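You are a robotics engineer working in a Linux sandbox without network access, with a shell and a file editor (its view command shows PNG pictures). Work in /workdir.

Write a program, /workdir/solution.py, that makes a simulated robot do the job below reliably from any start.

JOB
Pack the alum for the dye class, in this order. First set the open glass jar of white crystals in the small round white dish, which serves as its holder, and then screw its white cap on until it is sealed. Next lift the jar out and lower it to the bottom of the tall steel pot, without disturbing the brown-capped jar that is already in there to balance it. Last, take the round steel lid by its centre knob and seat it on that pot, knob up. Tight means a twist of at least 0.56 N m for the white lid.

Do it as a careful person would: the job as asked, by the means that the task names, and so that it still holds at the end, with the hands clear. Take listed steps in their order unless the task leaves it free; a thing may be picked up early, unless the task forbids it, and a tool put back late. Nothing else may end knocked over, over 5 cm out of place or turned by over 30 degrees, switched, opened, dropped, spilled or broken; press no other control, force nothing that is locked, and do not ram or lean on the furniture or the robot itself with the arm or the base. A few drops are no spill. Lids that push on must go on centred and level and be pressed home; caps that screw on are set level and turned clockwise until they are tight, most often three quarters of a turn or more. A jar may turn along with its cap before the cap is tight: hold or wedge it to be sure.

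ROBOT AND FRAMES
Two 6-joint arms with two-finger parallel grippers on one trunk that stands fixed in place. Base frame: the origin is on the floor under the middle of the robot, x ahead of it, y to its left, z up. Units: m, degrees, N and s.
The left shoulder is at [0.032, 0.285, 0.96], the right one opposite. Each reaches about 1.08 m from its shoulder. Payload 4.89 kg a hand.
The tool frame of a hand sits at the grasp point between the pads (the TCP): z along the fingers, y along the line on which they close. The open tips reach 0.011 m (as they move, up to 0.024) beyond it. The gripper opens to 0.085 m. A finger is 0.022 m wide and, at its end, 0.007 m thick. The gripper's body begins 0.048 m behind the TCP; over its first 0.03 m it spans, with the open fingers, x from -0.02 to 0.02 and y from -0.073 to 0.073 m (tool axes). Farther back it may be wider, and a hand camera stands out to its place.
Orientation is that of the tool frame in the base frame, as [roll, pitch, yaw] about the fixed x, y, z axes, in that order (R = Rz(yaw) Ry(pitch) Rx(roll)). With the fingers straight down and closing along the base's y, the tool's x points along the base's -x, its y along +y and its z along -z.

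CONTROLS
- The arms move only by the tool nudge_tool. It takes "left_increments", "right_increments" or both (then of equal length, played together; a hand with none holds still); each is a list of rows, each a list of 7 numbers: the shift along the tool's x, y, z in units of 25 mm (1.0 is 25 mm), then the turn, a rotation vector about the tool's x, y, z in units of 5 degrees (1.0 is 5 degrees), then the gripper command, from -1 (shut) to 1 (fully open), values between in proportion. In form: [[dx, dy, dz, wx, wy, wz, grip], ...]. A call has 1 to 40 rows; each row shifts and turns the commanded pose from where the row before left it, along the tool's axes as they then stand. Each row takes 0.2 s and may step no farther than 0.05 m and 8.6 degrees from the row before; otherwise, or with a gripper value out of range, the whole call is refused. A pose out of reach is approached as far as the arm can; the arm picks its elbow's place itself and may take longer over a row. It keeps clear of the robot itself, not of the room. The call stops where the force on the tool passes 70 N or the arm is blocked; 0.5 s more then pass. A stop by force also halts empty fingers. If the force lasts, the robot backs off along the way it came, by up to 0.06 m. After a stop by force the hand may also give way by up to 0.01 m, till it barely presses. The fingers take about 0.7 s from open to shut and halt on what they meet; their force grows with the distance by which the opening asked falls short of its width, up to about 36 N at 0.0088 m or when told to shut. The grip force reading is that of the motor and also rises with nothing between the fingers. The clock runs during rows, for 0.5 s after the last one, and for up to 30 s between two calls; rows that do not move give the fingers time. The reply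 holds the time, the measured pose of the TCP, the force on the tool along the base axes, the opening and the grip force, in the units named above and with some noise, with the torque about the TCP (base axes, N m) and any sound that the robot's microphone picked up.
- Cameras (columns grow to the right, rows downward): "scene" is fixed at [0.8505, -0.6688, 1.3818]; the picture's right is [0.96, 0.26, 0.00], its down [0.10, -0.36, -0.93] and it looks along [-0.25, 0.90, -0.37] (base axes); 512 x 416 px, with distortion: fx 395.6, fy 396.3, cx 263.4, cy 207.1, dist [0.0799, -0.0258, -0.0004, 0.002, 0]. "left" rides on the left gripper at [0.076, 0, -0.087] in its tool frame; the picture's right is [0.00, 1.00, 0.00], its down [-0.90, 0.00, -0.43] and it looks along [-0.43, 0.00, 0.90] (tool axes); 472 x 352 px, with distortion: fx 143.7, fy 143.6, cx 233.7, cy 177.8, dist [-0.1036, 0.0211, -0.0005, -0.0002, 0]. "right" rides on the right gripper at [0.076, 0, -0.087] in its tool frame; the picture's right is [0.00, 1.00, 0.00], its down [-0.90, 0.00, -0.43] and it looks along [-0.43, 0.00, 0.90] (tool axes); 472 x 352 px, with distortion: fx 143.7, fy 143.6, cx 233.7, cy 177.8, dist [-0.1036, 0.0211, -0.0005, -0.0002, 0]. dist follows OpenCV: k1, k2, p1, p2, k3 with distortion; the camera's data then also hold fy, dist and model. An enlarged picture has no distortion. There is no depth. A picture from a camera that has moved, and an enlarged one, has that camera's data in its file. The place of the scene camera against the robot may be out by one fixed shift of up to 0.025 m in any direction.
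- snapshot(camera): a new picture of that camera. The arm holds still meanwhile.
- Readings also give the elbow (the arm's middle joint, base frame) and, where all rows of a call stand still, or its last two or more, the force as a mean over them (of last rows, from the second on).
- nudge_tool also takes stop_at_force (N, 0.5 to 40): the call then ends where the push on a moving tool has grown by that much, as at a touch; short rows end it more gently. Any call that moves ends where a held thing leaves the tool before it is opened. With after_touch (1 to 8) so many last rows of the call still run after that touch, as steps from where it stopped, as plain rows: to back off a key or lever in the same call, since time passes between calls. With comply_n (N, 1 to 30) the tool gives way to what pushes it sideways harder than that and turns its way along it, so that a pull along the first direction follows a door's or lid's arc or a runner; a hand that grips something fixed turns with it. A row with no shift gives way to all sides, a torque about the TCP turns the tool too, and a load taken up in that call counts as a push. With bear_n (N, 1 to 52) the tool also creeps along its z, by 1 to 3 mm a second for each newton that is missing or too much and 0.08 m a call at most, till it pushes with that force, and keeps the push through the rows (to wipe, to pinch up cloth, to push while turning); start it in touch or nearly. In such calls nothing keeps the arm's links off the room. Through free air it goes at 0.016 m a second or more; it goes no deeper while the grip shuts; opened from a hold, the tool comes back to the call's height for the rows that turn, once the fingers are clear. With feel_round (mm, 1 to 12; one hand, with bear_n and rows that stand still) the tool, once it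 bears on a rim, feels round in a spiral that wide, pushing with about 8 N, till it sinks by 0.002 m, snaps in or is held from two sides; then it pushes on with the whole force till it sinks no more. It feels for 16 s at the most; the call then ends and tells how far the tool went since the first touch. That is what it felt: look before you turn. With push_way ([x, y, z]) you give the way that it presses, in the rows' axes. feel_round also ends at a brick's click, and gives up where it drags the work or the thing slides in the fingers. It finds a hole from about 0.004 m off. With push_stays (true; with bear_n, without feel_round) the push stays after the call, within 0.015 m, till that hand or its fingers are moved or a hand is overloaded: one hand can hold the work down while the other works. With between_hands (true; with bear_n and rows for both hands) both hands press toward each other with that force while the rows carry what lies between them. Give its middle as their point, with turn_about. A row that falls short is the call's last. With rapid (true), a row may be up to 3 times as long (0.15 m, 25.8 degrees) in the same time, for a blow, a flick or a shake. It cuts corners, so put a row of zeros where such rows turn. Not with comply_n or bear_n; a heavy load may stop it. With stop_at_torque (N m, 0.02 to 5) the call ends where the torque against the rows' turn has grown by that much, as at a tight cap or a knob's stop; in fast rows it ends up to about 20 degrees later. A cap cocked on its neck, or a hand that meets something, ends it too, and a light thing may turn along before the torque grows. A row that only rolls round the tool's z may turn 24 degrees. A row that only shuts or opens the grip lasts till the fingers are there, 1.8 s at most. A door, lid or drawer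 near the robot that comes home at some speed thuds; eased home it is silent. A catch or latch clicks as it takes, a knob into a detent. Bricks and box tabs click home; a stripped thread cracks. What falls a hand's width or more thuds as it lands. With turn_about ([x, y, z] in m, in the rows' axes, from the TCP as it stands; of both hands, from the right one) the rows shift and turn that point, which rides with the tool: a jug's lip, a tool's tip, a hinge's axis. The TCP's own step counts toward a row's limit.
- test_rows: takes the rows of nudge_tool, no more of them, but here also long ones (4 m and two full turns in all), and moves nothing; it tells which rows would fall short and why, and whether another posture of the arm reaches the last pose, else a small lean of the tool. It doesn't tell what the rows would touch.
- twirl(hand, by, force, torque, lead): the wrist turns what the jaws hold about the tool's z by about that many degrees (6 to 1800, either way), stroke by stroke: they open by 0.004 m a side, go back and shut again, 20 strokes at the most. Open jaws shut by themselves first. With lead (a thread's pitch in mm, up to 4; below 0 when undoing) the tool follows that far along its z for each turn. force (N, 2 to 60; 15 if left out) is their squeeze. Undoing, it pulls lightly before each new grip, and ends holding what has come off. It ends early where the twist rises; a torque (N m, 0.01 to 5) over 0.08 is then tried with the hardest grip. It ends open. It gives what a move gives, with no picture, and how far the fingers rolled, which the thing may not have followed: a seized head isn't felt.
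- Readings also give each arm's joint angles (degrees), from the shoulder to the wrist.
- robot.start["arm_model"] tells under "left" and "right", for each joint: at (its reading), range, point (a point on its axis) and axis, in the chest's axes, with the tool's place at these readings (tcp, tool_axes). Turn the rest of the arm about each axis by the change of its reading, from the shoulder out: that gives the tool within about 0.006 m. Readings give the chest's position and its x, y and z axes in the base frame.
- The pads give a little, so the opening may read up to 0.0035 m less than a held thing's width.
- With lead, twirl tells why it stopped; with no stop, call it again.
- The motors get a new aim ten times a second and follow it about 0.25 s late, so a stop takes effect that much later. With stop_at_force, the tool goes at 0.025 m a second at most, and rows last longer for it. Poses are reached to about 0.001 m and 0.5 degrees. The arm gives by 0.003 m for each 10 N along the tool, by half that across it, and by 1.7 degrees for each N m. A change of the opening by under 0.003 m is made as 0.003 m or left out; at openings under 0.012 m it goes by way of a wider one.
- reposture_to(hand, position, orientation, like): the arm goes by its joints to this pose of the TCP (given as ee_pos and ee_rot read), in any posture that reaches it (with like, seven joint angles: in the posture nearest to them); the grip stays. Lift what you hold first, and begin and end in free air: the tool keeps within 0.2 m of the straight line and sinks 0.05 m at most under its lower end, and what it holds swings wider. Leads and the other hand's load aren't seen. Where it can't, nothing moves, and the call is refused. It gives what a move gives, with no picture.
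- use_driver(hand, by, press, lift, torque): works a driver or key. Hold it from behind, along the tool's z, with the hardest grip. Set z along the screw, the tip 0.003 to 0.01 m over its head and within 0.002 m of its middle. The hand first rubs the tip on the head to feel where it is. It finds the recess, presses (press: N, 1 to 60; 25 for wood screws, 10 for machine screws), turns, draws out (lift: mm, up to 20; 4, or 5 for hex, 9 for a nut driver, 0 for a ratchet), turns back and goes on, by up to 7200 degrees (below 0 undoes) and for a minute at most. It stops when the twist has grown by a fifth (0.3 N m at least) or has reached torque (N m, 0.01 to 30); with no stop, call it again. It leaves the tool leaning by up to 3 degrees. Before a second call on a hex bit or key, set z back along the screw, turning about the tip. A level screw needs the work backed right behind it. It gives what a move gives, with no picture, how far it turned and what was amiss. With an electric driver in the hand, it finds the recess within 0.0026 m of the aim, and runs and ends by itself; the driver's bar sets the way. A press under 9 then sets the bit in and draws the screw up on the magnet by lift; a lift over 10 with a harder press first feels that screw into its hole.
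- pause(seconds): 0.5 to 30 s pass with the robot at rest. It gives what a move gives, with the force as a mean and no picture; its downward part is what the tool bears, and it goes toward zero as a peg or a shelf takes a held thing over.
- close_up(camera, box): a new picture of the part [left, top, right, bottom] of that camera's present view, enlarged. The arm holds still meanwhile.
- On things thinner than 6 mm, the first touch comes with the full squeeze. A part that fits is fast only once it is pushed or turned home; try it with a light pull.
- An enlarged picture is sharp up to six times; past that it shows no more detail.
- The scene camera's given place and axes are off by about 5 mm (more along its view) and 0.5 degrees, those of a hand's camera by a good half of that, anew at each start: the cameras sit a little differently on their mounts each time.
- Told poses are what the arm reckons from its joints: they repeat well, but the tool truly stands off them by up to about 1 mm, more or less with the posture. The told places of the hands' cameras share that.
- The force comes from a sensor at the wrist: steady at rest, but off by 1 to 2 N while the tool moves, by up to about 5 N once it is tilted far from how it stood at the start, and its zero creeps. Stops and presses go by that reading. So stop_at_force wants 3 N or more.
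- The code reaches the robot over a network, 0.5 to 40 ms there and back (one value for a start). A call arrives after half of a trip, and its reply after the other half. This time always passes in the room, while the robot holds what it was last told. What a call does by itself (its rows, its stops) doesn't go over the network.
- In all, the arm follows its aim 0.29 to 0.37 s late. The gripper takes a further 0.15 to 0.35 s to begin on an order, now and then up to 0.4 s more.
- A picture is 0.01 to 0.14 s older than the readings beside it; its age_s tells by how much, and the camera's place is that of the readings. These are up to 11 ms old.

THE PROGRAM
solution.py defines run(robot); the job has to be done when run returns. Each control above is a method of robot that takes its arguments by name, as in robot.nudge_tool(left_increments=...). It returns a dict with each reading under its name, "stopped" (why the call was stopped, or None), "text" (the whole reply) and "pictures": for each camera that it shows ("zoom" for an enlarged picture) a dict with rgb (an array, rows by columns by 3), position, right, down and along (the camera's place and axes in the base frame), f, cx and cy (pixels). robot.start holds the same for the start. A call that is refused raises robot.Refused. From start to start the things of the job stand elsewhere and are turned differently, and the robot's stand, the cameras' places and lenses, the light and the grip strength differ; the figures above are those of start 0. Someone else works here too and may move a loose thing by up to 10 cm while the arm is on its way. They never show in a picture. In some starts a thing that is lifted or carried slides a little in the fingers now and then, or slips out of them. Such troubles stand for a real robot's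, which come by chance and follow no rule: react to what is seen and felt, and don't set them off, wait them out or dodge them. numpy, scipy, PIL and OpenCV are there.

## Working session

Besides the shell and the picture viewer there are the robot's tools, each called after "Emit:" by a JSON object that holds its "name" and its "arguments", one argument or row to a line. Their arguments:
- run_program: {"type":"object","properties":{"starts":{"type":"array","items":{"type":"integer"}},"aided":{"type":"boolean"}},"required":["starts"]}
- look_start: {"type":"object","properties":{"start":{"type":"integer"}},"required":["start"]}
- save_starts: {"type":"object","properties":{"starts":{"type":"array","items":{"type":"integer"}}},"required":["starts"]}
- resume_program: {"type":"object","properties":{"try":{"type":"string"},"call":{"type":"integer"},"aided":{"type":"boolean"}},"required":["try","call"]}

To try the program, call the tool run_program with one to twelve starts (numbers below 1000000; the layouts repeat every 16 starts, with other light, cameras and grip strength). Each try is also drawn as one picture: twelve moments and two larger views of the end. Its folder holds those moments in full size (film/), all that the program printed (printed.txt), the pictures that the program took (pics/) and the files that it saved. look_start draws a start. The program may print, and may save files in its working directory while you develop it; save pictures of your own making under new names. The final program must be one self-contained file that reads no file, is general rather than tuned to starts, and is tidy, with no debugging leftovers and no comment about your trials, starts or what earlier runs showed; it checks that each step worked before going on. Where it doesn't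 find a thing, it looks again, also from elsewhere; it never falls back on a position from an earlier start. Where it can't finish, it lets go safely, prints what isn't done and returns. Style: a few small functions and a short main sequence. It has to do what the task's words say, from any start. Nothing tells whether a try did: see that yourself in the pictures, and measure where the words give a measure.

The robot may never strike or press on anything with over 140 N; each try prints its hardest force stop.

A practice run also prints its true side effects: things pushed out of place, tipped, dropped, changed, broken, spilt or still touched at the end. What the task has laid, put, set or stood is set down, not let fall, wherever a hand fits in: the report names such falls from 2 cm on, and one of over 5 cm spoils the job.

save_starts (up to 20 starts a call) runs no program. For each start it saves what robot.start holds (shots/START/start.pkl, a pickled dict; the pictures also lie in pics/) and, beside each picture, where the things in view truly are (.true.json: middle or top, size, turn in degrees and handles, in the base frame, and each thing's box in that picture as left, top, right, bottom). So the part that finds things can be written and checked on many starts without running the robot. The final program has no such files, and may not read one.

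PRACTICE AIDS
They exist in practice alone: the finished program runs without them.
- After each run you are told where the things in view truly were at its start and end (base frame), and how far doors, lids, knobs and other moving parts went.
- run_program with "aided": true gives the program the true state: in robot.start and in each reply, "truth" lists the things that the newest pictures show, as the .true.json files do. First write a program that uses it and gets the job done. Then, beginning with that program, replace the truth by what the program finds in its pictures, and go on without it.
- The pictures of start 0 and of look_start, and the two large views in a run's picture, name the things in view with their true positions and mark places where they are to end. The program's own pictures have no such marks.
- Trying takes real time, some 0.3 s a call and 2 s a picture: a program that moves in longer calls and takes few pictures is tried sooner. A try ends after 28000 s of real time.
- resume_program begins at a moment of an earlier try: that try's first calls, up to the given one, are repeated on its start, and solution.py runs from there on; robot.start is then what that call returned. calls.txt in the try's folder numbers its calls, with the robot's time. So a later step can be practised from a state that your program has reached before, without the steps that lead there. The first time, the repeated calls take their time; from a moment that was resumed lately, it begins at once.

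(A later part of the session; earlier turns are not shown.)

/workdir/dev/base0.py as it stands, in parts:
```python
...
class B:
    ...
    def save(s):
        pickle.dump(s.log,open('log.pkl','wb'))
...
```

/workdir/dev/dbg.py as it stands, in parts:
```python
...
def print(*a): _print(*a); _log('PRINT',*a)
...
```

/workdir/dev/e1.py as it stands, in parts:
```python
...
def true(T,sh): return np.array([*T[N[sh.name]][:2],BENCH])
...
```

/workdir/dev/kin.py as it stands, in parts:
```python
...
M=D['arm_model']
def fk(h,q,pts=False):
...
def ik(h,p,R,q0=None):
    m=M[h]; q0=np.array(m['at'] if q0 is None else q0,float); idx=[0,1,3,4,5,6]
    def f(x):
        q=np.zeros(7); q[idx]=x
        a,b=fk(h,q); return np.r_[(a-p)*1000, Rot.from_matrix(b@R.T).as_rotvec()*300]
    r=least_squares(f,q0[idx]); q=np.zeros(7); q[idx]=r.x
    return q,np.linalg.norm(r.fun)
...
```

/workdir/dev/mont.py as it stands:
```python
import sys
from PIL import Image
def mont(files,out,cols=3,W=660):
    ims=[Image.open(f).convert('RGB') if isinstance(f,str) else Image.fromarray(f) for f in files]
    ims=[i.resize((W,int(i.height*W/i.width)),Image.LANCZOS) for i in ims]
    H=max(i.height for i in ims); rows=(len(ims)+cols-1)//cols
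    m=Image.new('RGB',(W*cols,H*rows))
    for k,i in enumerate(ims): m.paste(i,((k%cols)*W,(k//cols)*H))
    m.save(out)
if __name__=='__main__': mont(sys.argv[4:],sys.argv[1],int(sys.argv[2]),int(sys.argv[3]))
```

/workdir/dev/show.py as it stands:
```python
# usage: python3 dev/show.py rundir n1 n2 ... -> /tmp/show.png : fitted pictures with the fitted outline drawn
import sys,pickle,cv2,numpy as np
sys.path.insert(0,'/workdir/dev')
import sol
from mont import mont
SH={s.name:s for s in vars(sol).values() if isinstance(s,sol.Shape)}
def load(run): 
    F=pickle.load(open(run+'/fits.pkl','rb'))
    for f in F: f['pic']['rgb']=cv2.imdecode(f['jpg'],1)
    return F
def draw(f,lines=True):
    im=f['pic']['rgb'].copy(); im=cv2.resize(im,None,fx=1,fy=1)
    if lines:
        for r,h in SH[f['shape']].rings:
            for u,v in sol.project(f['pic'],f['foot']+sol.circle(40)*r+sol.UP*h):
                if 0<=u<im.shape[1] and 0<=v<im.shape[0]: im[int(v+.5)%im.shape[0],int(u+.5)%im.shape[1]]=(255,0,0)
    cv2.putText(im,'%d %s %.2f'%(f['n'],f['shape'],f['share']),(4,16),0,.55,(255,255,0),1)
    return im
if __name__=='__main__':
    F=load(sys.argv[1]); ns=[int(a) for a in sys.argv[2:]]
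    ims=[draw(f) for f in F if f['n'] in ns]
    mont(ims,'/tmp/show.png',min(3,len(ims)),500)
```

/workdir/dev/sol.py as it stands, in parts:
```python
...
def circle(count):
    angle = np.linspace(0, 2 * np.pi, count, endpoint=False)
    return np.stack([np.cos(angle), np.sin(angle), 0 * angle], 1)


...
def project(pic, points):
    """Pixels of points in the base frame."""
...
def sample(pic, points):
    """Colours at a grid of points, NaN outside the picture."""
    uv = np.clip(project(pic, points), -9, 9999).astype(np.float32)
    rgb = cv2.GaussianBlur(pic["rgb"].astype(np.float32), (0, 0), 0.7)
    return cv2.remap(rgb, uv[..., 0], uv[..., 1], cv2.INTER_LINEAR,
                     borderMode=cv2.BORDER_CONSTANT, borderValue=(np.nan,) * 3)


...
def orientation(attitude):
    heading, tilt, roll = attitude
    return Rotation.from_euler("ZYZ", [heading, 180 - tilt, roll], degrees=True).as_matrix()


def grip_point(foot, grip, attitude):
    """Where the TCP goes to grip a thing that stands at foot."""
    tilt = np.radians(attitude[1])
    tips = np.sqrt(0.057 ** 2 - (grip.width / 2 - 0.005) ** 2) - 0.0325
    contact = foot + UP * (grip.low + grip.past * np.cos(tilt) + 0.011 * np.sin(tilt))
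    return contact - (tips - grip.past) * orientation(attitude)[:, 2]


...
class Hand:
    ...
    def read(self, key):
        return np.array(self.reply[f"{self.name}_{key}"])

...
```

View /tmp/show.png

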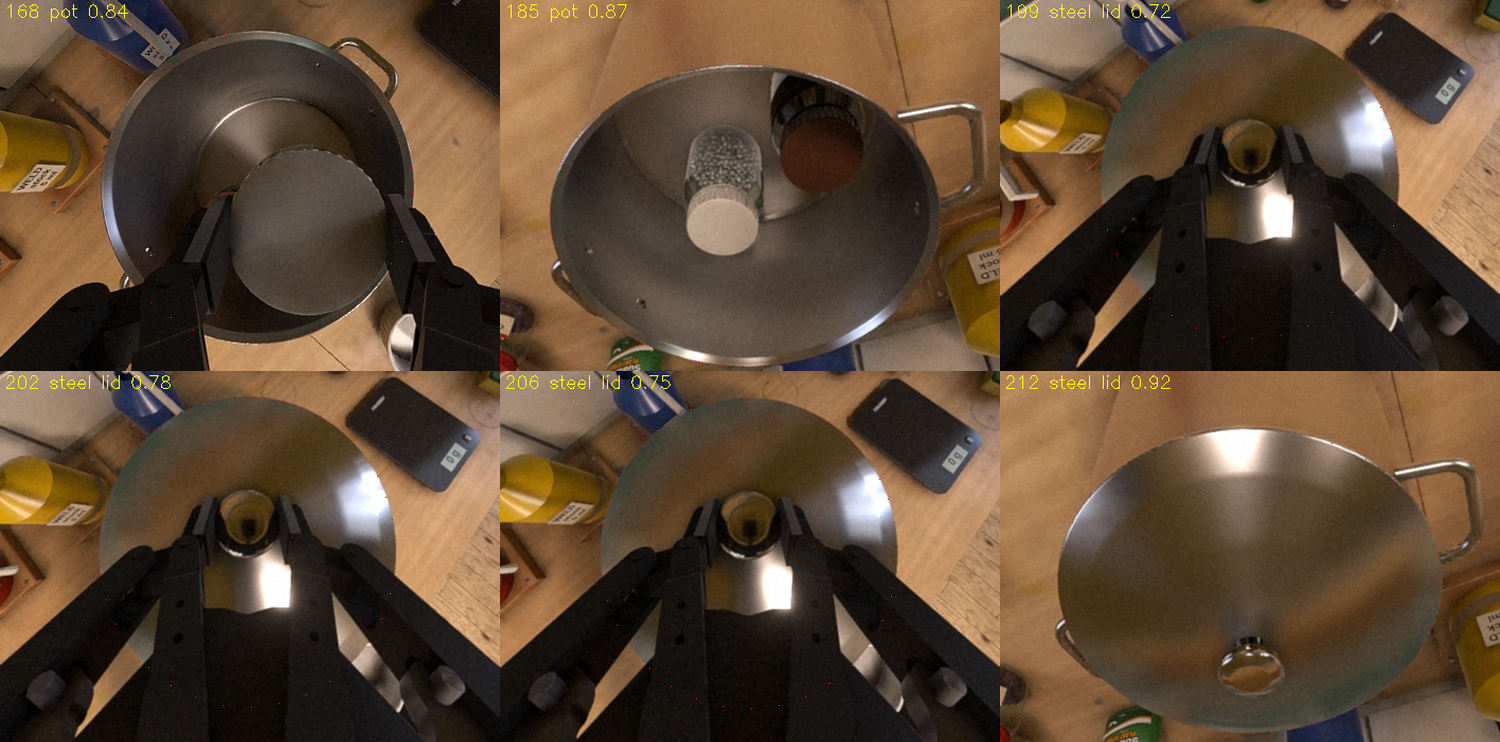

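```bash
cd /workdir; cat > dev/tr.py <<'EOF'
import json,glob,numpy as np
for s in range(16):
    T={}
    for f in glob.glob(f'shots/{s}/pics/*.true.json'):
        d=json.load(open(f)); d=d if isinstance(d,list) else d.get('things',d)
        for t in d: T[t['name']]=t
    if s==0: print([ (k) for k in T]); print({k:v for k,v in T.items() if 'woad' in k})
    p=np.array(T['mordant pot']['centre'] if 'centre' in T['mordant pot'] else T['mordant pot']['middle'])
    print(s,p,[(k[:4],(np.array(v.get('centre',v.get('middle',[0,0,0])))-p*[1,1,0]).round(3).tolist(),v.get('yaw')) for k,v in T.items() if 'pump' in k])
EOF
python3 dev/tr.py
```

```text
['alum jar', 'weighing dish', 'mordant pot', 'stock pot lid']
{}
0 [0.887 0.02  0.956] []
1 [ 0.887 -0.13   0.956] []
2 [ 0.887 -0.13   0.956] []
3 [ 0.887 -0.03   0.956] []
4 [0.937 0.02  0.956] []
5 [ 0.887 -0.13   0.956] []
6 [ 0.937 -0.08   0.956] []
7 [ 0.887 -0.03   0.956] []
8 [ 0.887 -0.08   0.956] []
9 [ 0.887 -0.13   0.956] []
10 [0.887 0.02  0.956] []
11 [0.937 0.02  0.956] []
12 [ 0.887 -0.13   0.956] []
13 [ 0.887 -0.03   0.956] []
14 [0.887 0.07  0.956] []
15 [ 0.937 -0.08   0.956] []
```

```bash
cd /workdir; cat > dev/sp.py <<'EOF'
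import sys,glob,json,numpy as np,cv2
sys.path.insert(0,'dev')
from PIL import Image
import sol,pickle
from mont import mont
ims=[]
for s in range(16):
    D=pickle.load(open(f'shots/{s}/start.pkl','rb')); pic=D['pictures']['scene']
    T={t['name']:t for t in json.load(open(glob.glob(f'shots/{s}/pics/*scene.true.json')[0]))}
    p=np.array(T['mordant pot']['centre']); 
    u,v=sol.project(pic,p+(0.08,0,0.07)); d=np.linalg.norm(p-pic['position']); r=int(.22*pic['f']/d)
    im=cv2.getRectSubPix(pic['rgb'],(2*r,int(1.5*r)),(float(u),float(v)))
    im=cv2.resize(im,(400,300),interpolation=cv2.INTER_CUBIC); cv2.putText(im,str(s),(4,20),0,.7,(255,255,0),2); ims.append(im)
mont(ims,'/tmp/show.png',4,400)
EOF
python3 dev/sp.py
```

```text
Traceback (most recent call last):
  File "/workdir/dev/sp.py", line 9, in <module>
    T={t['name']:t for t in json.load(open(glob.glob(f'shots/{s}/pics/*scene.true.json')[0]))}
       ~^^^^^^^^
TypeError: string indices must be integers, not 'str'
```

View /tmp/show.png

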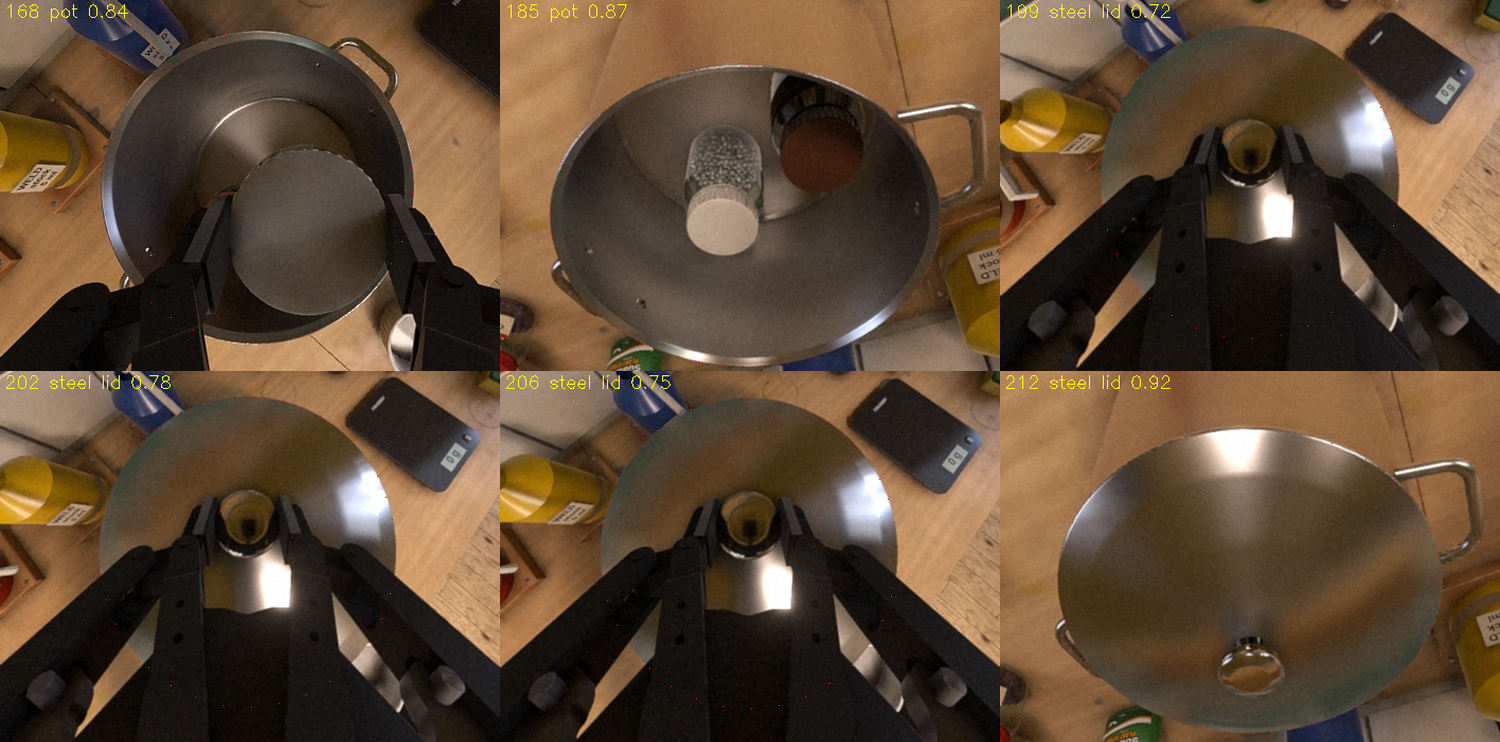

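```bash
cd /workdir; cat > dev/sp.py <<'EOF'
import sys,glob,json,numpy as np,cv2
sys.path.insert(0,'dev')
import sol,show
from mont import mont
ims=[]
for run in ['runs/012_start0']+sorted(glob.glob('runs/013_start*')):
    F=show.load(run)
    f=[f for f in F if f['shape']=='pot' and not f['free']][0]
    p=np.array([*f['truth']['centre'][:2],1.066])
    y,x=np.meshgrid(np.linspace(.15,-.15,500),np.linspace(.17,0.03,233))
    im=np.nan_to_num(sol.sample(f['pic'],p+np.dstack([x,y,0*x]))).clip(0,255).astype(np.uint8)
    im[abs(np.hypot(x,y)-.1225)<.0003]=(255,0,0)
    cv2.putText(im,run[-7:],(4,220),0,.7,(255,255,0),2); ims.append(im)
mont(ims,'/tmp/show.png',3,500)
EOF
python3 dev/sp.py
```

```text
(no output)
```

View /tmp/show.png

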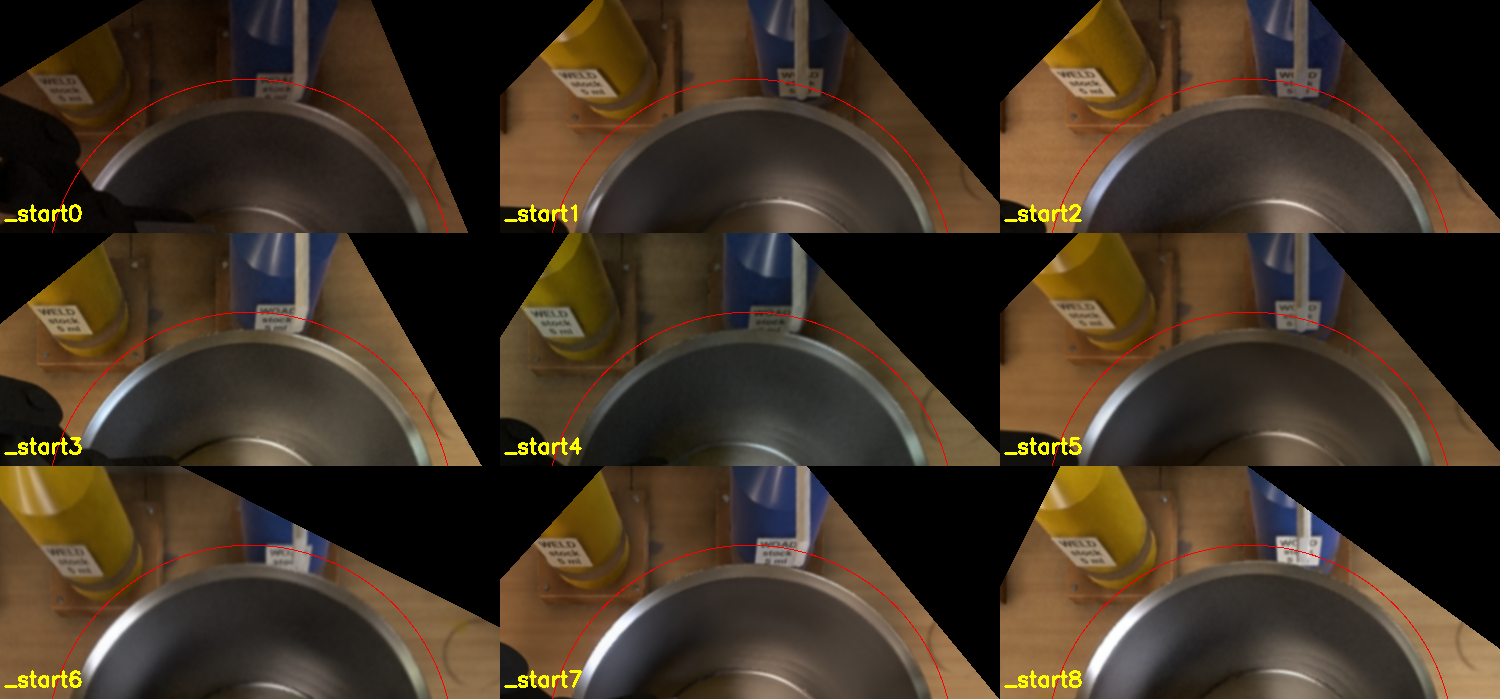

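```bash
cd /workdir; grep -E "#17[4-9] |#180" runs/013_start6/log.txt | grep -v fit | cut -c1-230; cat > dev/fa.py <<'EOF'
import sys; sys.path.insert(0,'dev')
from kin import *
import sol
np.set_printoptions(precision=3,suppress=True)
for h,p,a,pot in (('right',(0.9865,-0.1161,0.9799),(-27,45,-180),(.937,-.08)),('right',(0.9858,-0.1174,0.9644),(-27,45,-180),(.937,-.08))):
    R=sol.orientation(a); q0=np.array([0,-30,0,35,70,90,-145.]) ; q0=np.array(M[h]['at'],float); q0[6]=-140
    q,e=ik(h,np.array(p),R,q0); t,Rr,P=fk(h,q,True); print(q,e); print(P)
print(M['right'])
EOF
python3 dev/fa.py; ls runs/013_start6/film
```

```text
 314.2 #174 R 28 {'stop_at_force': 6} [0.9865, -0.1161, 0.9799] [-179.9, -45.2, -26.9] F [3.0, 3.2, -1.7] Tz -0.4 w 0.0588 q 33.8 -145.6  
 315.2 #175 R 2 {'stop_at_force': 6} [0.9872, -0.1154, 0.9804] [179.5, -44.6, -26.4] F [2.9, 2.8, -2.0] Tz -0.35 w 0.0588 q 32.4 -145.6  
 316.2 #176 R 2 {'stop_at_force': 6} [0.9867, -0.1152, 0.9789] [-179.9, -45.1, -27.4] F [3.1, 3.2, -2.0] Tz -0.41 w 0.0588 q 33.2 -145.0  
 320.6 #178 R 19 {'stop_at_force': 5} [0.9858, -0.1174, 0.9644] [-179.4, -45.5, -27.4] F [2.8, 2.8, -1.8] Tz -0.35 w 0.0588 q 35.3 -145.5  [('the right forearm leant on something, up to 40 N', ''), ('hardest press of base, trunk o
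 321.8 #179 R 1  [0.9865, -0.1156, 0.9636] [-179.6, -45.3, -27.3] F [3.2, 2.8, 0.1] Tz -0.39 w 0.0724 q 34.7 -145.4  [('the right forearm leant on something, up to 50 N', ''), ('hardest press of base, trunk or arm so far', '44 N')
 323.6 #180 R 6  [0.9862, -0.1154, 0.9925] [179.9, -44.9, -26.9] F [3.2, 3.0, -0.7] Tz -0.42 w 0.0724 q 32.2 -145.4  [('the right forearm leant on something, up to 27 N', ''), ('hardest press of base, trunk or arm so far', '44 N')
[  17.319   64.229    0.      33.374  133.189  119.6   -145.381] 3.1099457439270886e-13
[[ 0.06  -0.42   0.96 ]
 [ 0.019 -0.288  0.96 ]
 [ 0.019 -0.288  0.96 ]
 [ 0.423 -0.299  1.145]
 [ 0.794 -0.184  1.093]
 [ 0.756 -0.062  1.093]
 [ 0.897 -0.07   1.08 ]]
[  17.249   64.506    0.      35.122  135.246  119.56  -145.446] 1.7680508979938883e-13
[[ 0.06  -0.42   0.96 ]
 [ 0.019 -0.288  0.96 ]
 [ 0.019 -0.288  0.96 ]
 [ 0.424 -0.3    1.143]
 [ 0.793 -0.185  1.077]
 [ 0.756 -0.064  1.077]
 [ 0.896 -0.072  1.065]]
{'at': [23.53, -11.27, 0.0, 81.7, 70.42, 90.01, 23.49], 'range': [[-170.0, 170.0], [-95.0, 112.0], [0.0, 0.0], [2.0, 164.0], [-66.0, 273.0], [-170.0, 170.0], [-175.0, 175.0]], 'point': [[0.06, -0.42, 0.0], [0.0049, -0.2935, 0.0], [0.0049, -0.2935, 0.0], [-0.0189, -0.4467, 0.4168], [0.3197, -0.2993, 0.5481], [0.269, -0.1828, 0.5481], [0.3607, -0.143, 0.4481]], 'axis': [[0.0, 0.0, 1.0], [-0.3992, 0.9169, 0.0], [0.0, 0.0, 0.0], [-0.3992, 0.9169, 0.0], [0.3992, -0.9169, 0.0], [-0.9169, -0.3992, 0.0002], [-0.0001, -0.0003, -1.0]], 'slides': [False, False, False, False, False, False, False], 'tcp': [0.3607, -0.143, 0.306], 'tool_axes': [[-1.0, -0.0006, 0.0001], [-0.0006, 1.0, -0.0003], [-0.0001, -0.0003, -1.0]]}
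00_0s.png
01_32s.png
02_54s.png
03_82s.png
04_106s.png
05_128s.png
06_166s.png
07_202s.png
08_252s.png
09_316s.png
10_373s.png
11_442s.png
```

```bash
cd /workdir; python3 -c "
from PIL import Image
a=Image.open('runs/013_start6/film/09_316s.png'); print(a.size); a.resize((a.width*2,a.height*2),Image.LANCZOS).save('/tmp/show.png')"; grep -E "17[6-9]|18[01]" runs/013_start6/calls.txt | cut -c1-300
```

```text
(640, 400)
105 181.4 s nudge_tool
176 316.2 s nudge_tool
177 316.2 s close_up
178 320.6 s nudge_tool
179 321.8 s nudge_tool
180 323.6 s nudge_tool
181 326.8 s nudge_tool
```

View /tmp/show.png

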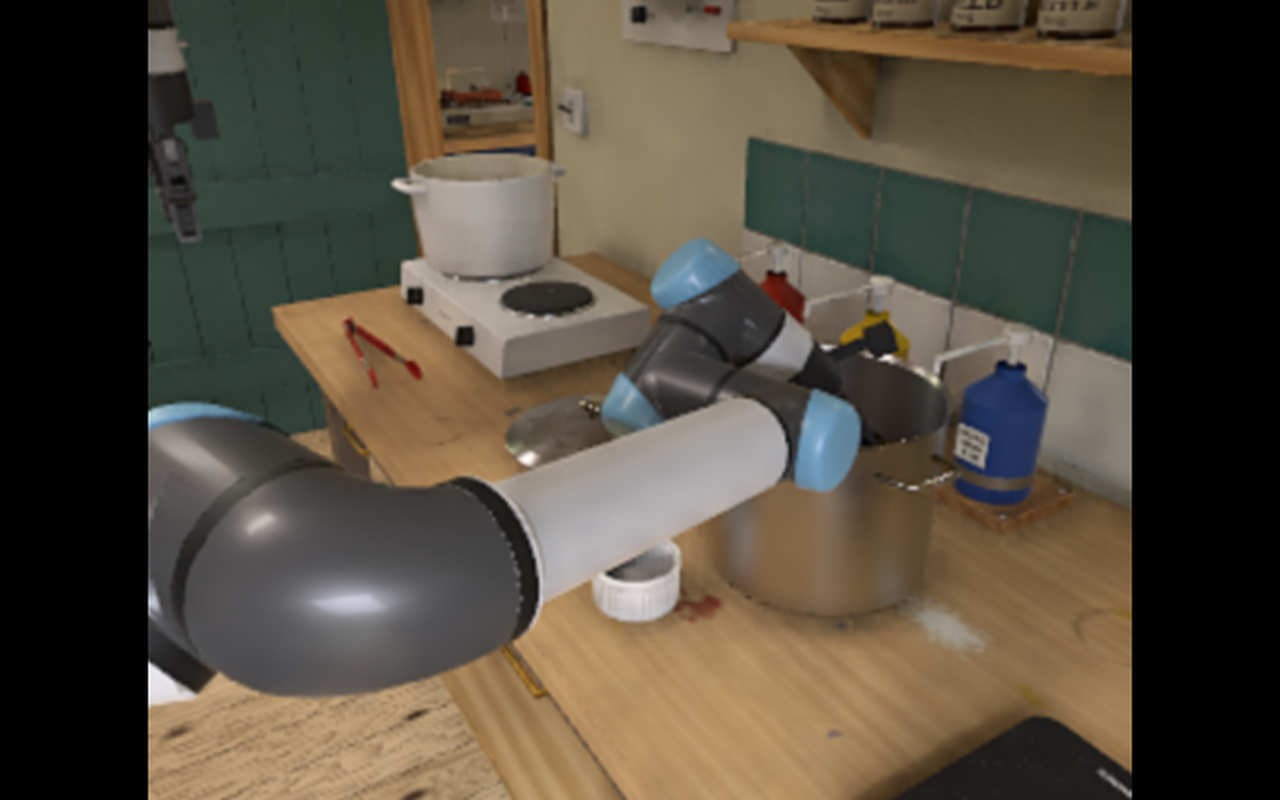

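```bash
cd /workdir; cat > dev/fa.py <<'EOF'
import sys,re,glob; sys.path.insert(0,'dev')
from kin import *
import sol,show
np.set_printoptions(precision=3,suppress=True)
for run in ['runs/012_start0']+sorted(glob.glob('runs/013_start*')):
    L=open(run+'/log.txt').read().split('\n'); i=[k for k,l in enumerate(L) if 'plan_into_pot' in l][0]
    h,pick,a,spot=eval(L[i].split('->')[1]); 
    pot=[f for f in pickle.load(open(run+'/fits.pkl','rb')) if f['shape']=='pot'][0]['truth']['centre']
    p=sol.grip_point(np.array(spot),sol.JAR_TOP,a); R=sol.orientation(a); q0=np.array(M[h]['at'],float); q0[6]=-140 if h=='right' else 140
    q,e=ik(h,p,R,q0); t,Rr,P=fk(h,q,True)
    W=p-.242*R[:,2]; J,F,E=P[5],P[4],P[3]
    rim=np.array([*pot[:2],1.051])+sol.circle(360)*.1215
    def d(a,b): return np.linalg.norm(np.linspace(a,b,40)[:,None]-rim,axis=2).min().round(3)
    print(run[-6:],h,np.round(a),pot[:2],(np.array(spot)[:2]-pot[:2]).round(3),'tool',d(p-.14*R[:,2],W),'WJ',d(W,J),'JF',d(J,F),'F',d(F,F),'FE',d(F,E),'Jz %.3f'%J[2])
EOF
python3 dev/fa.py
```

```text
start0 left [ -67.   35. -180.] [0.887, 0.02] [ 0.017 -0.045] tool 0.086 WJ 0.085 JF 0.086 F 0.149 FE 0.149 Jz 1.124
start1 right [ -50.   30. -180.] [0.887, -0.13] [ 0.031 -0.038] tool 0.102 WJ 0.102 JF 0.099 F 0.101 FE 0.101 Jz 1.150
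start2 right [ -49.   30. -180.] [0.887, -0.13] [ 0.031 -0.037] tool 0.102 WJ 0.102 JF 0.099 F 0.101 FE 0.101 Jz 1.150
start3 left [ -60.   35. -180.] [0.887, -0.03] [ 0.016 -0.045] tool 0.085 WJ 0.083 JF 0.084 F 0.142 FE 0.142 Jz 1.117
start4 left [ -46.   40. -180.] [0.937, 0.02] [ 0.025 -0.045] tool 0.072 WJ 0.073 JF 0.078 F 0.137 FE 0.137 Jz 1.093
start5 right [ -50.   30. -180.] [0.887, -0.13] [ 0.031 -0.038] tool 0.102 WJ 0.102 JF 0.099 F 0.101 FE 0.101 Jz 1.150
start6 right [ -27.   45. -180.] [0.937, -0.08] [ 0.053 -0.037] tool 0.066 WJ 0.058 JF 0.053 F 0.061 FE 0.061 Jz 1.077
start7 left [ -50.   35. -180.] [0.887, -0.03] [ 0.032 -0.037] tool 0.087 WJ 0.079 JF 0.079 F 0.136 FE 0.136 Jz 1.112
start8 right [ -36.   35. -180.] [0.887, -0.08] [ 0.046 -0.032] tool 0.093 WJ 0.083 JF 0.077 F 0.08 FE 0.08 Jz 1.125
```

```bash
cd /workdir; grep -E "tilt ([2-9]|[1-9][0-9])" runs/013_start*/log.txt | cut -c6-170; grep -h "turn_stroke" runs/013_start*/log.txt | awk '{printf "%.2f ",$NF} $NF>0.7{print ""}'; grep -E "bear_n': 8|== lower|plan_screw" runs/013_start*/log.txt | cut -c10-150 | sed 's/log.txt: *[0-9.]*//' ; python3 dev/show.py runs/013_start5 232 234 236
```

```text
013_start5/log.txt: 456.6    fit #234 steel lid* free score 0.24 share 0.52 [0.7571 0.3252 1.0737] err [ 1.1  7.2 18.7] tilt 4
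013_start5/log.txt: 464.8    fit #236 steel lid* free score 0.24 share 0.76 [ 0.8994 -0.1263  1.0734] err [15.4  9.7 31.4] tilt 10
0.00 0.00 0.00 0.00 0.86 
0.00 0.00 0.00 0.00 0.83 
0.00 0.00 0.00 0.00 0.82 
0.00 0.00 0.00 0.00 0.81 
0.00 0.00 0.00 0.00 0.84 
0.00 0.00 0.00 0.00 0.85 
0.00 0.00 0.00 0.00 0.87 
0.00 0.00 0.00 0.00 0.83 
start1/ == lower -> -0.0006737628817359287
start1/ == lower -> -0.0013942509940693126
start1/ == plan_screwing -> ['right', -25]
start1/ ===== lowering the jar into the pot
start1/ == lower -> 0.002460725358515603
start1/ == lower -> 0.0021462074157421185
start2/ == lower -> -0.0005721147845045849
start2/ == lower -> -0.0012301391008143758
start2/ == plan_screwing -> ['right', -35]
start2/ ===== lowering the jar into the pot
start2/ == lower -> -0.0008005648818645295
start2/ == lower -> 0.0013863594630669773
start3/ == lower -> -0.000998208453180216
start3/ == lower -> -0.0019368604611447182
start3/ == plan_screwing -> ['right', -25]
start3/ ===== lowering the jar into the pot
start3/ == lower -> -0.000705241794313527
start3/ == lower -> 0.001291301741163986
start4/ == lower -> 8.695737132713433e-05
start4/ == lower -> -0.00038796911172656046
start4/ == plan_screwing -> ['right', -15]
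start4/ ===== lowering the jar into the pot
start4/ == lower -> -0.0021319923834947074
start4/ == lower -> 0.001963921901095844
start5/ == lower -> -0.0007501793382336253
start5/ == lower -> -0.001480195713765009
start5/ == plan_screwing -> ['right', -30]
start5/ ===== lowering the jar into the pot
start5/ == lower -> 0.00024060220092414486
start5/ == lower -> 0.001226152321698537
start6/ == lower -> -0.0011879167857300477
start6/ == lower -> -0.00154611984924935
start6/ == plan_screwing -> ['right', -25]
start6/ ===== lowering the jar into the pot
start6/ == lower -> 0.0004302099342271548
start6/ == lower -> 0.0018335358028023219
start7/ == lower -> -0.0001822523281239663
start7/ == lower -> -0.0018054294837291929
start7/ == plan_screwing -> ['right', -20]
start7/ ===== lowering the jar into the pot
start7/ == lower -> -0.0008740602670445075
start7/ == lower -> 0.0018236228758119477
start8/ == lower -> -0.00045790233129650026
start8/ == lower -> -0.0012011185082152487
start8/ == plan_screwing -> ['right', -30]
start8/ ===== lowering the jar into the pot
start8/ == lower -> -0.00016685850483577624
start8/ == lower -> 0.00126286099822015
```

View /tmp/show.png

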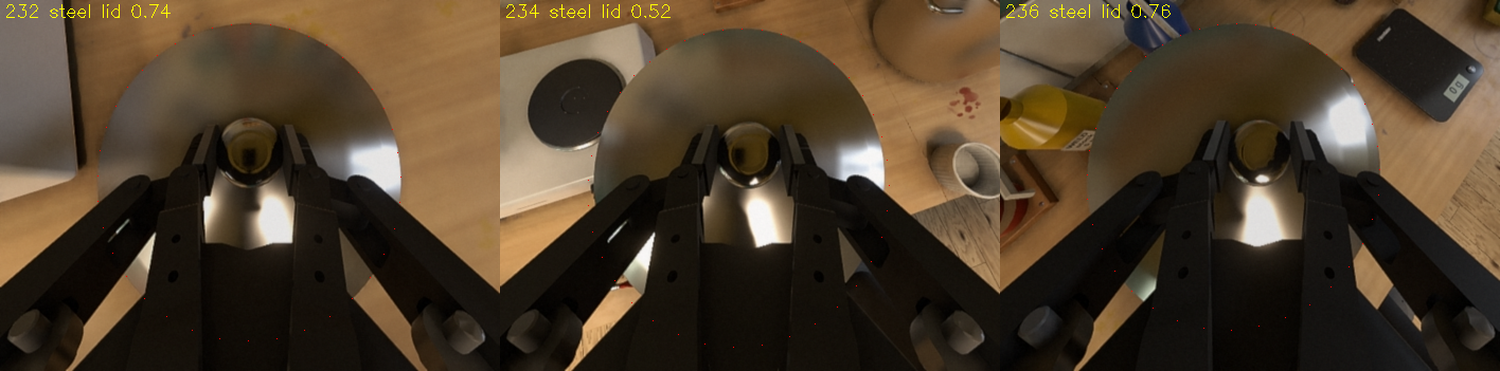

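```bash
cd /workdir
cat > dev/st.py <<'EOF'
import sys,re,glob,collections,numpy as np
G=collections.defaultdict(list)
for run in sorted(sum([glob.glob(a) for a in sys.argv[1:]],[])):
    w=.085; held=False; hand='R'; z=1
    for l in open(run+'/log.txt'):
        m=re.search(r'#\d+ ([LR]) \d+ .*?\[([-\d., ]+)\] \[([-\d., ]+)\].* w ([\d.]+)',l)
        if m: hand=m[1]; p=np.array(eval(m[2]))
        m=re.search(r'fit #(\d+) (.*?) (free|fixed) score ([-\d.]+) share ([\d.]+) \[(.*?)\] err \[(.*?)\] tilt (\d+)',l)
        if m:
            foot=np.array(m[6].split(),float); e=np.array(m[7].split(),float); d=np.linalg.norm(p-foot)
            top={'jar':.06,'cap':.02,'closed jar':.1,'steel lid':.06}.get(m[2].strip('*'),0)
            d=np.linalg.norm(p-foot-(0,0,top)); rng='in' if d<.025 else 'near' if d<.11 else 'far'
            G[m[2],m[3],rng,bool(np.linalg.norm(e)<6.5)].append((float(m[4]),float(m[5]),*e))
for k in sorted(G):
    a=np.array(G[k]); print('%-18s %-5s %-4s %-5s n%3d score %.2f %.2f %.2f share %.2f %.2f %.2f'%(*k,len(a),a[:,0].min(),np.median(a[:,0]),a[:,0].max(),a[:,1].min(),np.median(a[:,1]),a[:,1].max()), (a[:,2:].mean(0).round(1),a[:,2:].std(0).round(1)) if k[3] else '')
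EOF
python3 dev/st.py runs/012* 'runs/013*' | sed 's/array//g'
```

```text
brown-capped jar   free  far  False n  9 score 0.05 0.08 0.18 share 0.38 0.42 0.43 
brown-capped jar   free  far  True  n  9 score 0.53 0.62 0.76 share 0.81 0.83 0.95 (([-0.2, -0.4, -1.5]), ([0.6, 0.5, 1.2]))
cap                fixed in   True  n  9 score 0.39 0.49 0.56 share 0.89 1.00 1.00 (([-0.3, -0.2, -1. ]), ([0.6, 0.8, 0.3]))
cap                free  far  False n  2 score 0.25 0.51 0.77 share 0.40 0.54 0.69 
cap                free  far  True  n 26 score 0.58 0.76 0.78 share 0.82 0.95 0.99 (([-0.8, -0.3,  1.3]), ([0.9, 0.6, 1.9]))
cap                free  in   True  n 36 score 0.26 0.34 0.44 share 0.38 0.97 1.00 (([-0.1, -0.2, -1.5]), ([0.8, 0.9, 0.9]))
cap                free  near True  n  9 score 0.74 0.75 0.76 share 1.00 1.00 1.00 (([-0.2, -0.4, -1. ]), ([0.5, 0.6, 0.3]))
cap*               fixed in   True  n  9 score 0.69 0.80 0.85 share 0.75 1.00 1.00 (([-0.3, -0.2, -1. ]), ([0.6, 0.8, 0.3]))
cap*               free  in   True  n 36 score 0.56 0.65 0.77 share 0.89 0.97 1.00 (([ 0.1, -0.1, -1.3]), ([0.6, 0.8, 0.4]))
closed jar         fixed in   False n  1 score 0.04 0.04 0.04 share 0.31 0.31 0.31 
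closed jar         fixed in   True  n  8 score 0.04 0.11 0.26 share 0.49 0.61 0.82 (([ 1. ,  0.1, -0.3]), ([1.9, 0.8, 1.6]))
closed jar         free  far  False n  4 score 0.26 0.38 0.47 share 0.79 0.82 0.86 
closed jar         free  far  True  n 50 score 0.27 0.64 0.69 share 0.68 0.96 1.00 (([ 0.3, -0. , -0.1]), ([1. , 0.8, 2.5]))
closed jar         free  in   False n 12 score 0.04 0.06 0.12 share 0.28 0.43 0.54 
closed jar         free  in   True  n 35 score 0.03 0.11 0.24 share 0.31 0.73 0.88 (([ 0.5, -0.5, -0.6]), ([1.2, 1. , 1.5]))
closed jar         free  near True  n 18 score 0.16 0.54 0.59 share 0.68 0.96 1.00 (([ 0.1, -0.2,  0.5]), ([0.6, 0.8, 1.4]))
closed jar*        fixed in   True  n  9 score 0.59 0.69 0.76 share 0.42 0.79 0.88 (([ 1.1, -0.1, -0.4]), ([0.9, 0.7, 1.5]))
closed jar*        free  in   True  n 47 score 0.48 0.64 0.76 share 0.61 0.83 0.96 (([ 0.6, -0.5, -0.9]), ([0.7, 0.8, 0.9]))
dish               fixed far  True  n  9 score 0.42 0.51 0.58 share 0.68 0.73 0.76 (([ 0.2, -0.2,  0.1]), ([0.6, 0.6, 0.3]))
dish               free  far  False n  9 score 0.45 0.64 0.79 share 0.77 0.94 1.00 
dish               free  far  True  n 90 score 0.51 0.75 0.80 share 0.63 0.94 1.00 (([-0.1, -0. ,  1.3]), ([2.3, 2. , 1.7]))
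jar                fixed far  True  n  9 score 0.37 0.40 0.44 share 0.69 0.74 0.78 (([0.4, 0.1, 0.1]), ([0.7, 0.6, 0.3]))
jar                fixed in   True  n  9 score 0.29 0.39 0.46 share 0.42 0.81 0.91 (([-0.2, -0.1, -0.3]), ([1.8, 0.6, 0.2]))
jar                free  far  False n  3 score 0.21 0.25 0.34 share 0.47 0.56 0.58 
jar                free  far  True  n 27 score 0.36 0.57 0.63 share 0.76 0.96 1.00 (([ 0.1,  0. , -0. ]), ([0.7, 0.5, 0.7]))
jar                free  in   False n  1 score 0.31 0.31 0.31 share 0.39 0.39 0.39 
jar                free  in   True  n 45 score 0.31 0.42 0.54 share 0.50 0.81 0.97 (([ 0.6,  0.1, -0.4]), ([0.8, 0.9, 0.9]))
jar                free  near True  n  9 score 0.41 0.57 0.60 share 0.81 0.93 0.97 (([ 0.2, -0.2, -0.3]), ([0.4, 0.8, 0.2]))
jar*               fixed in   True  n  9 score 0.64 0.70 0.76 share 0.78 0.91 0.93 (([ 0.3, -0.2, -0.3]), ([0.5, 0.8, 0.2]))
jar*               free  in   True  n 46 score 0.65 0.74 0.78 share 0.85 0.95 0.97 (([ 0.6,  0. , -0.3]), ([0.6, 0.8, 0.4]))
pot*               fixed far  False n  1 score 0.43 0.43 0.43 share 0.40 0.40 0.40 
pot*               fixed far  True  n  8 score 0.55 0.61 0.66 share 0.70 0.83 0.90 (([ 1.5, -1.3, -0.4]), ([0.6, 0.9, 0.5]))
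pot*               free  far  False n  3 score 0.68 0.75 0.77 share 0.91 0.92 0.93 
pot*               free  far  True  n 30 score 0.46 0.75 0.79 share 0.84 0.91 0.97 (([ 1.2, -0.8,  0. ]), ([1.2, 0.9, 1.1]))
steel lid*         fixed in   False n  1 score 0.03 0.03 0.03 share 0.36 0.36 0.36 
steel lid*         fixed in   True  n 12 score 0.40 0.43 0.46 share 0.62 0.72 0.81 (([ 2. , -0.8,  0.8]), ([0.6, 0.7, 0.3]))
steel lid*         free  far  False n  3 score 0.03 0.08 0.10 share 0.37 0.43 0.50 
steel lid*         free  far  True  n 24 score 0.48 0.72 0.77 share 0.76 0.93 0.99 (([ 0.8, -0.8,  0.3]), ([0.8, 0.7, 1. ]))
steel lid*         free  in   False n  2 score 0.24 0.24 0.24 share 0.52 0.64 0.76 
steel lid*         free  in   True  n 44 score 0.25 0.36 0.44 share 0.68 0.76 0.87 (([ 1.4, -1. ,  1.5]), ([0.7, 0.8, 0.7]))
steel lid*         free  near False n  2 score 0.10 0.12 0.14 share 0.41 0.46 0.52 
steel lid*         free  near True  n 13 score 0.55 0.60 0.68 share 0.85 0.91 0.93 (([ 1.9, -0.9,  0.8]), ([0.6, 0.6, 0.3]))
```

```bash
cd /workdir; python3 - <<'EOF'
import sys,glob,numpy as np
sys.path.insert(0,'dev')
import show,sol
from mont import mont
ims=[]
for run in sorted(glob.glob('runs/013*')):
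    F=show.load(run)
    for f in F:
        t=f['truth']
        if not t or f['shape'] not in('jar','closed jar','cap','pot'): continue
        e=(f['foot']-[*t['centre'][:2],t['foot_top_z'][0]])*1000
        far=np.linalg.norm(f['pic']['position']-f['foot'])>.25 or not f['free'] and f['shape']=='pot'
        if np.linalg.norm(e)>6.5 and far and not (f['shape']=='pot' and f['n']<10) and (f['mix'] or f['shape']=='pot'):
            print(run[-6:],f['n'],f['shape'],e.round(1),round(f['share'],2)); ims.append(show.draw(f))
mont(ims[:12],'/tmp/show.png',4,400)
EOF
```

```text
start1 184 closed jar [ 3.3  0.2 -6.1] 0.83
start2 36 cap [-47.  242.2   0.4] 0.4
start3 178 closed jar [ 4.7 -2.7 -5.5] 0.82
start4 37 jar [ -8.7   0.5 -37.2] 0.58
start4 189 closed jar [ 5.6 -1.4 -5.6] 0.86
start5 31 jar [ -7.5   4.9 -38.6] 0.48
start5 39 cap [  1.9  -2.6 -11.2] 0.69
start6 171 pot [-2.7  7.6 -0.1] 0.4
start6 184 closed jar [ 4.2  1.3 -6.1] 0.79
start8 31 jar [-10.    8.5 -32.4] 0.56
```

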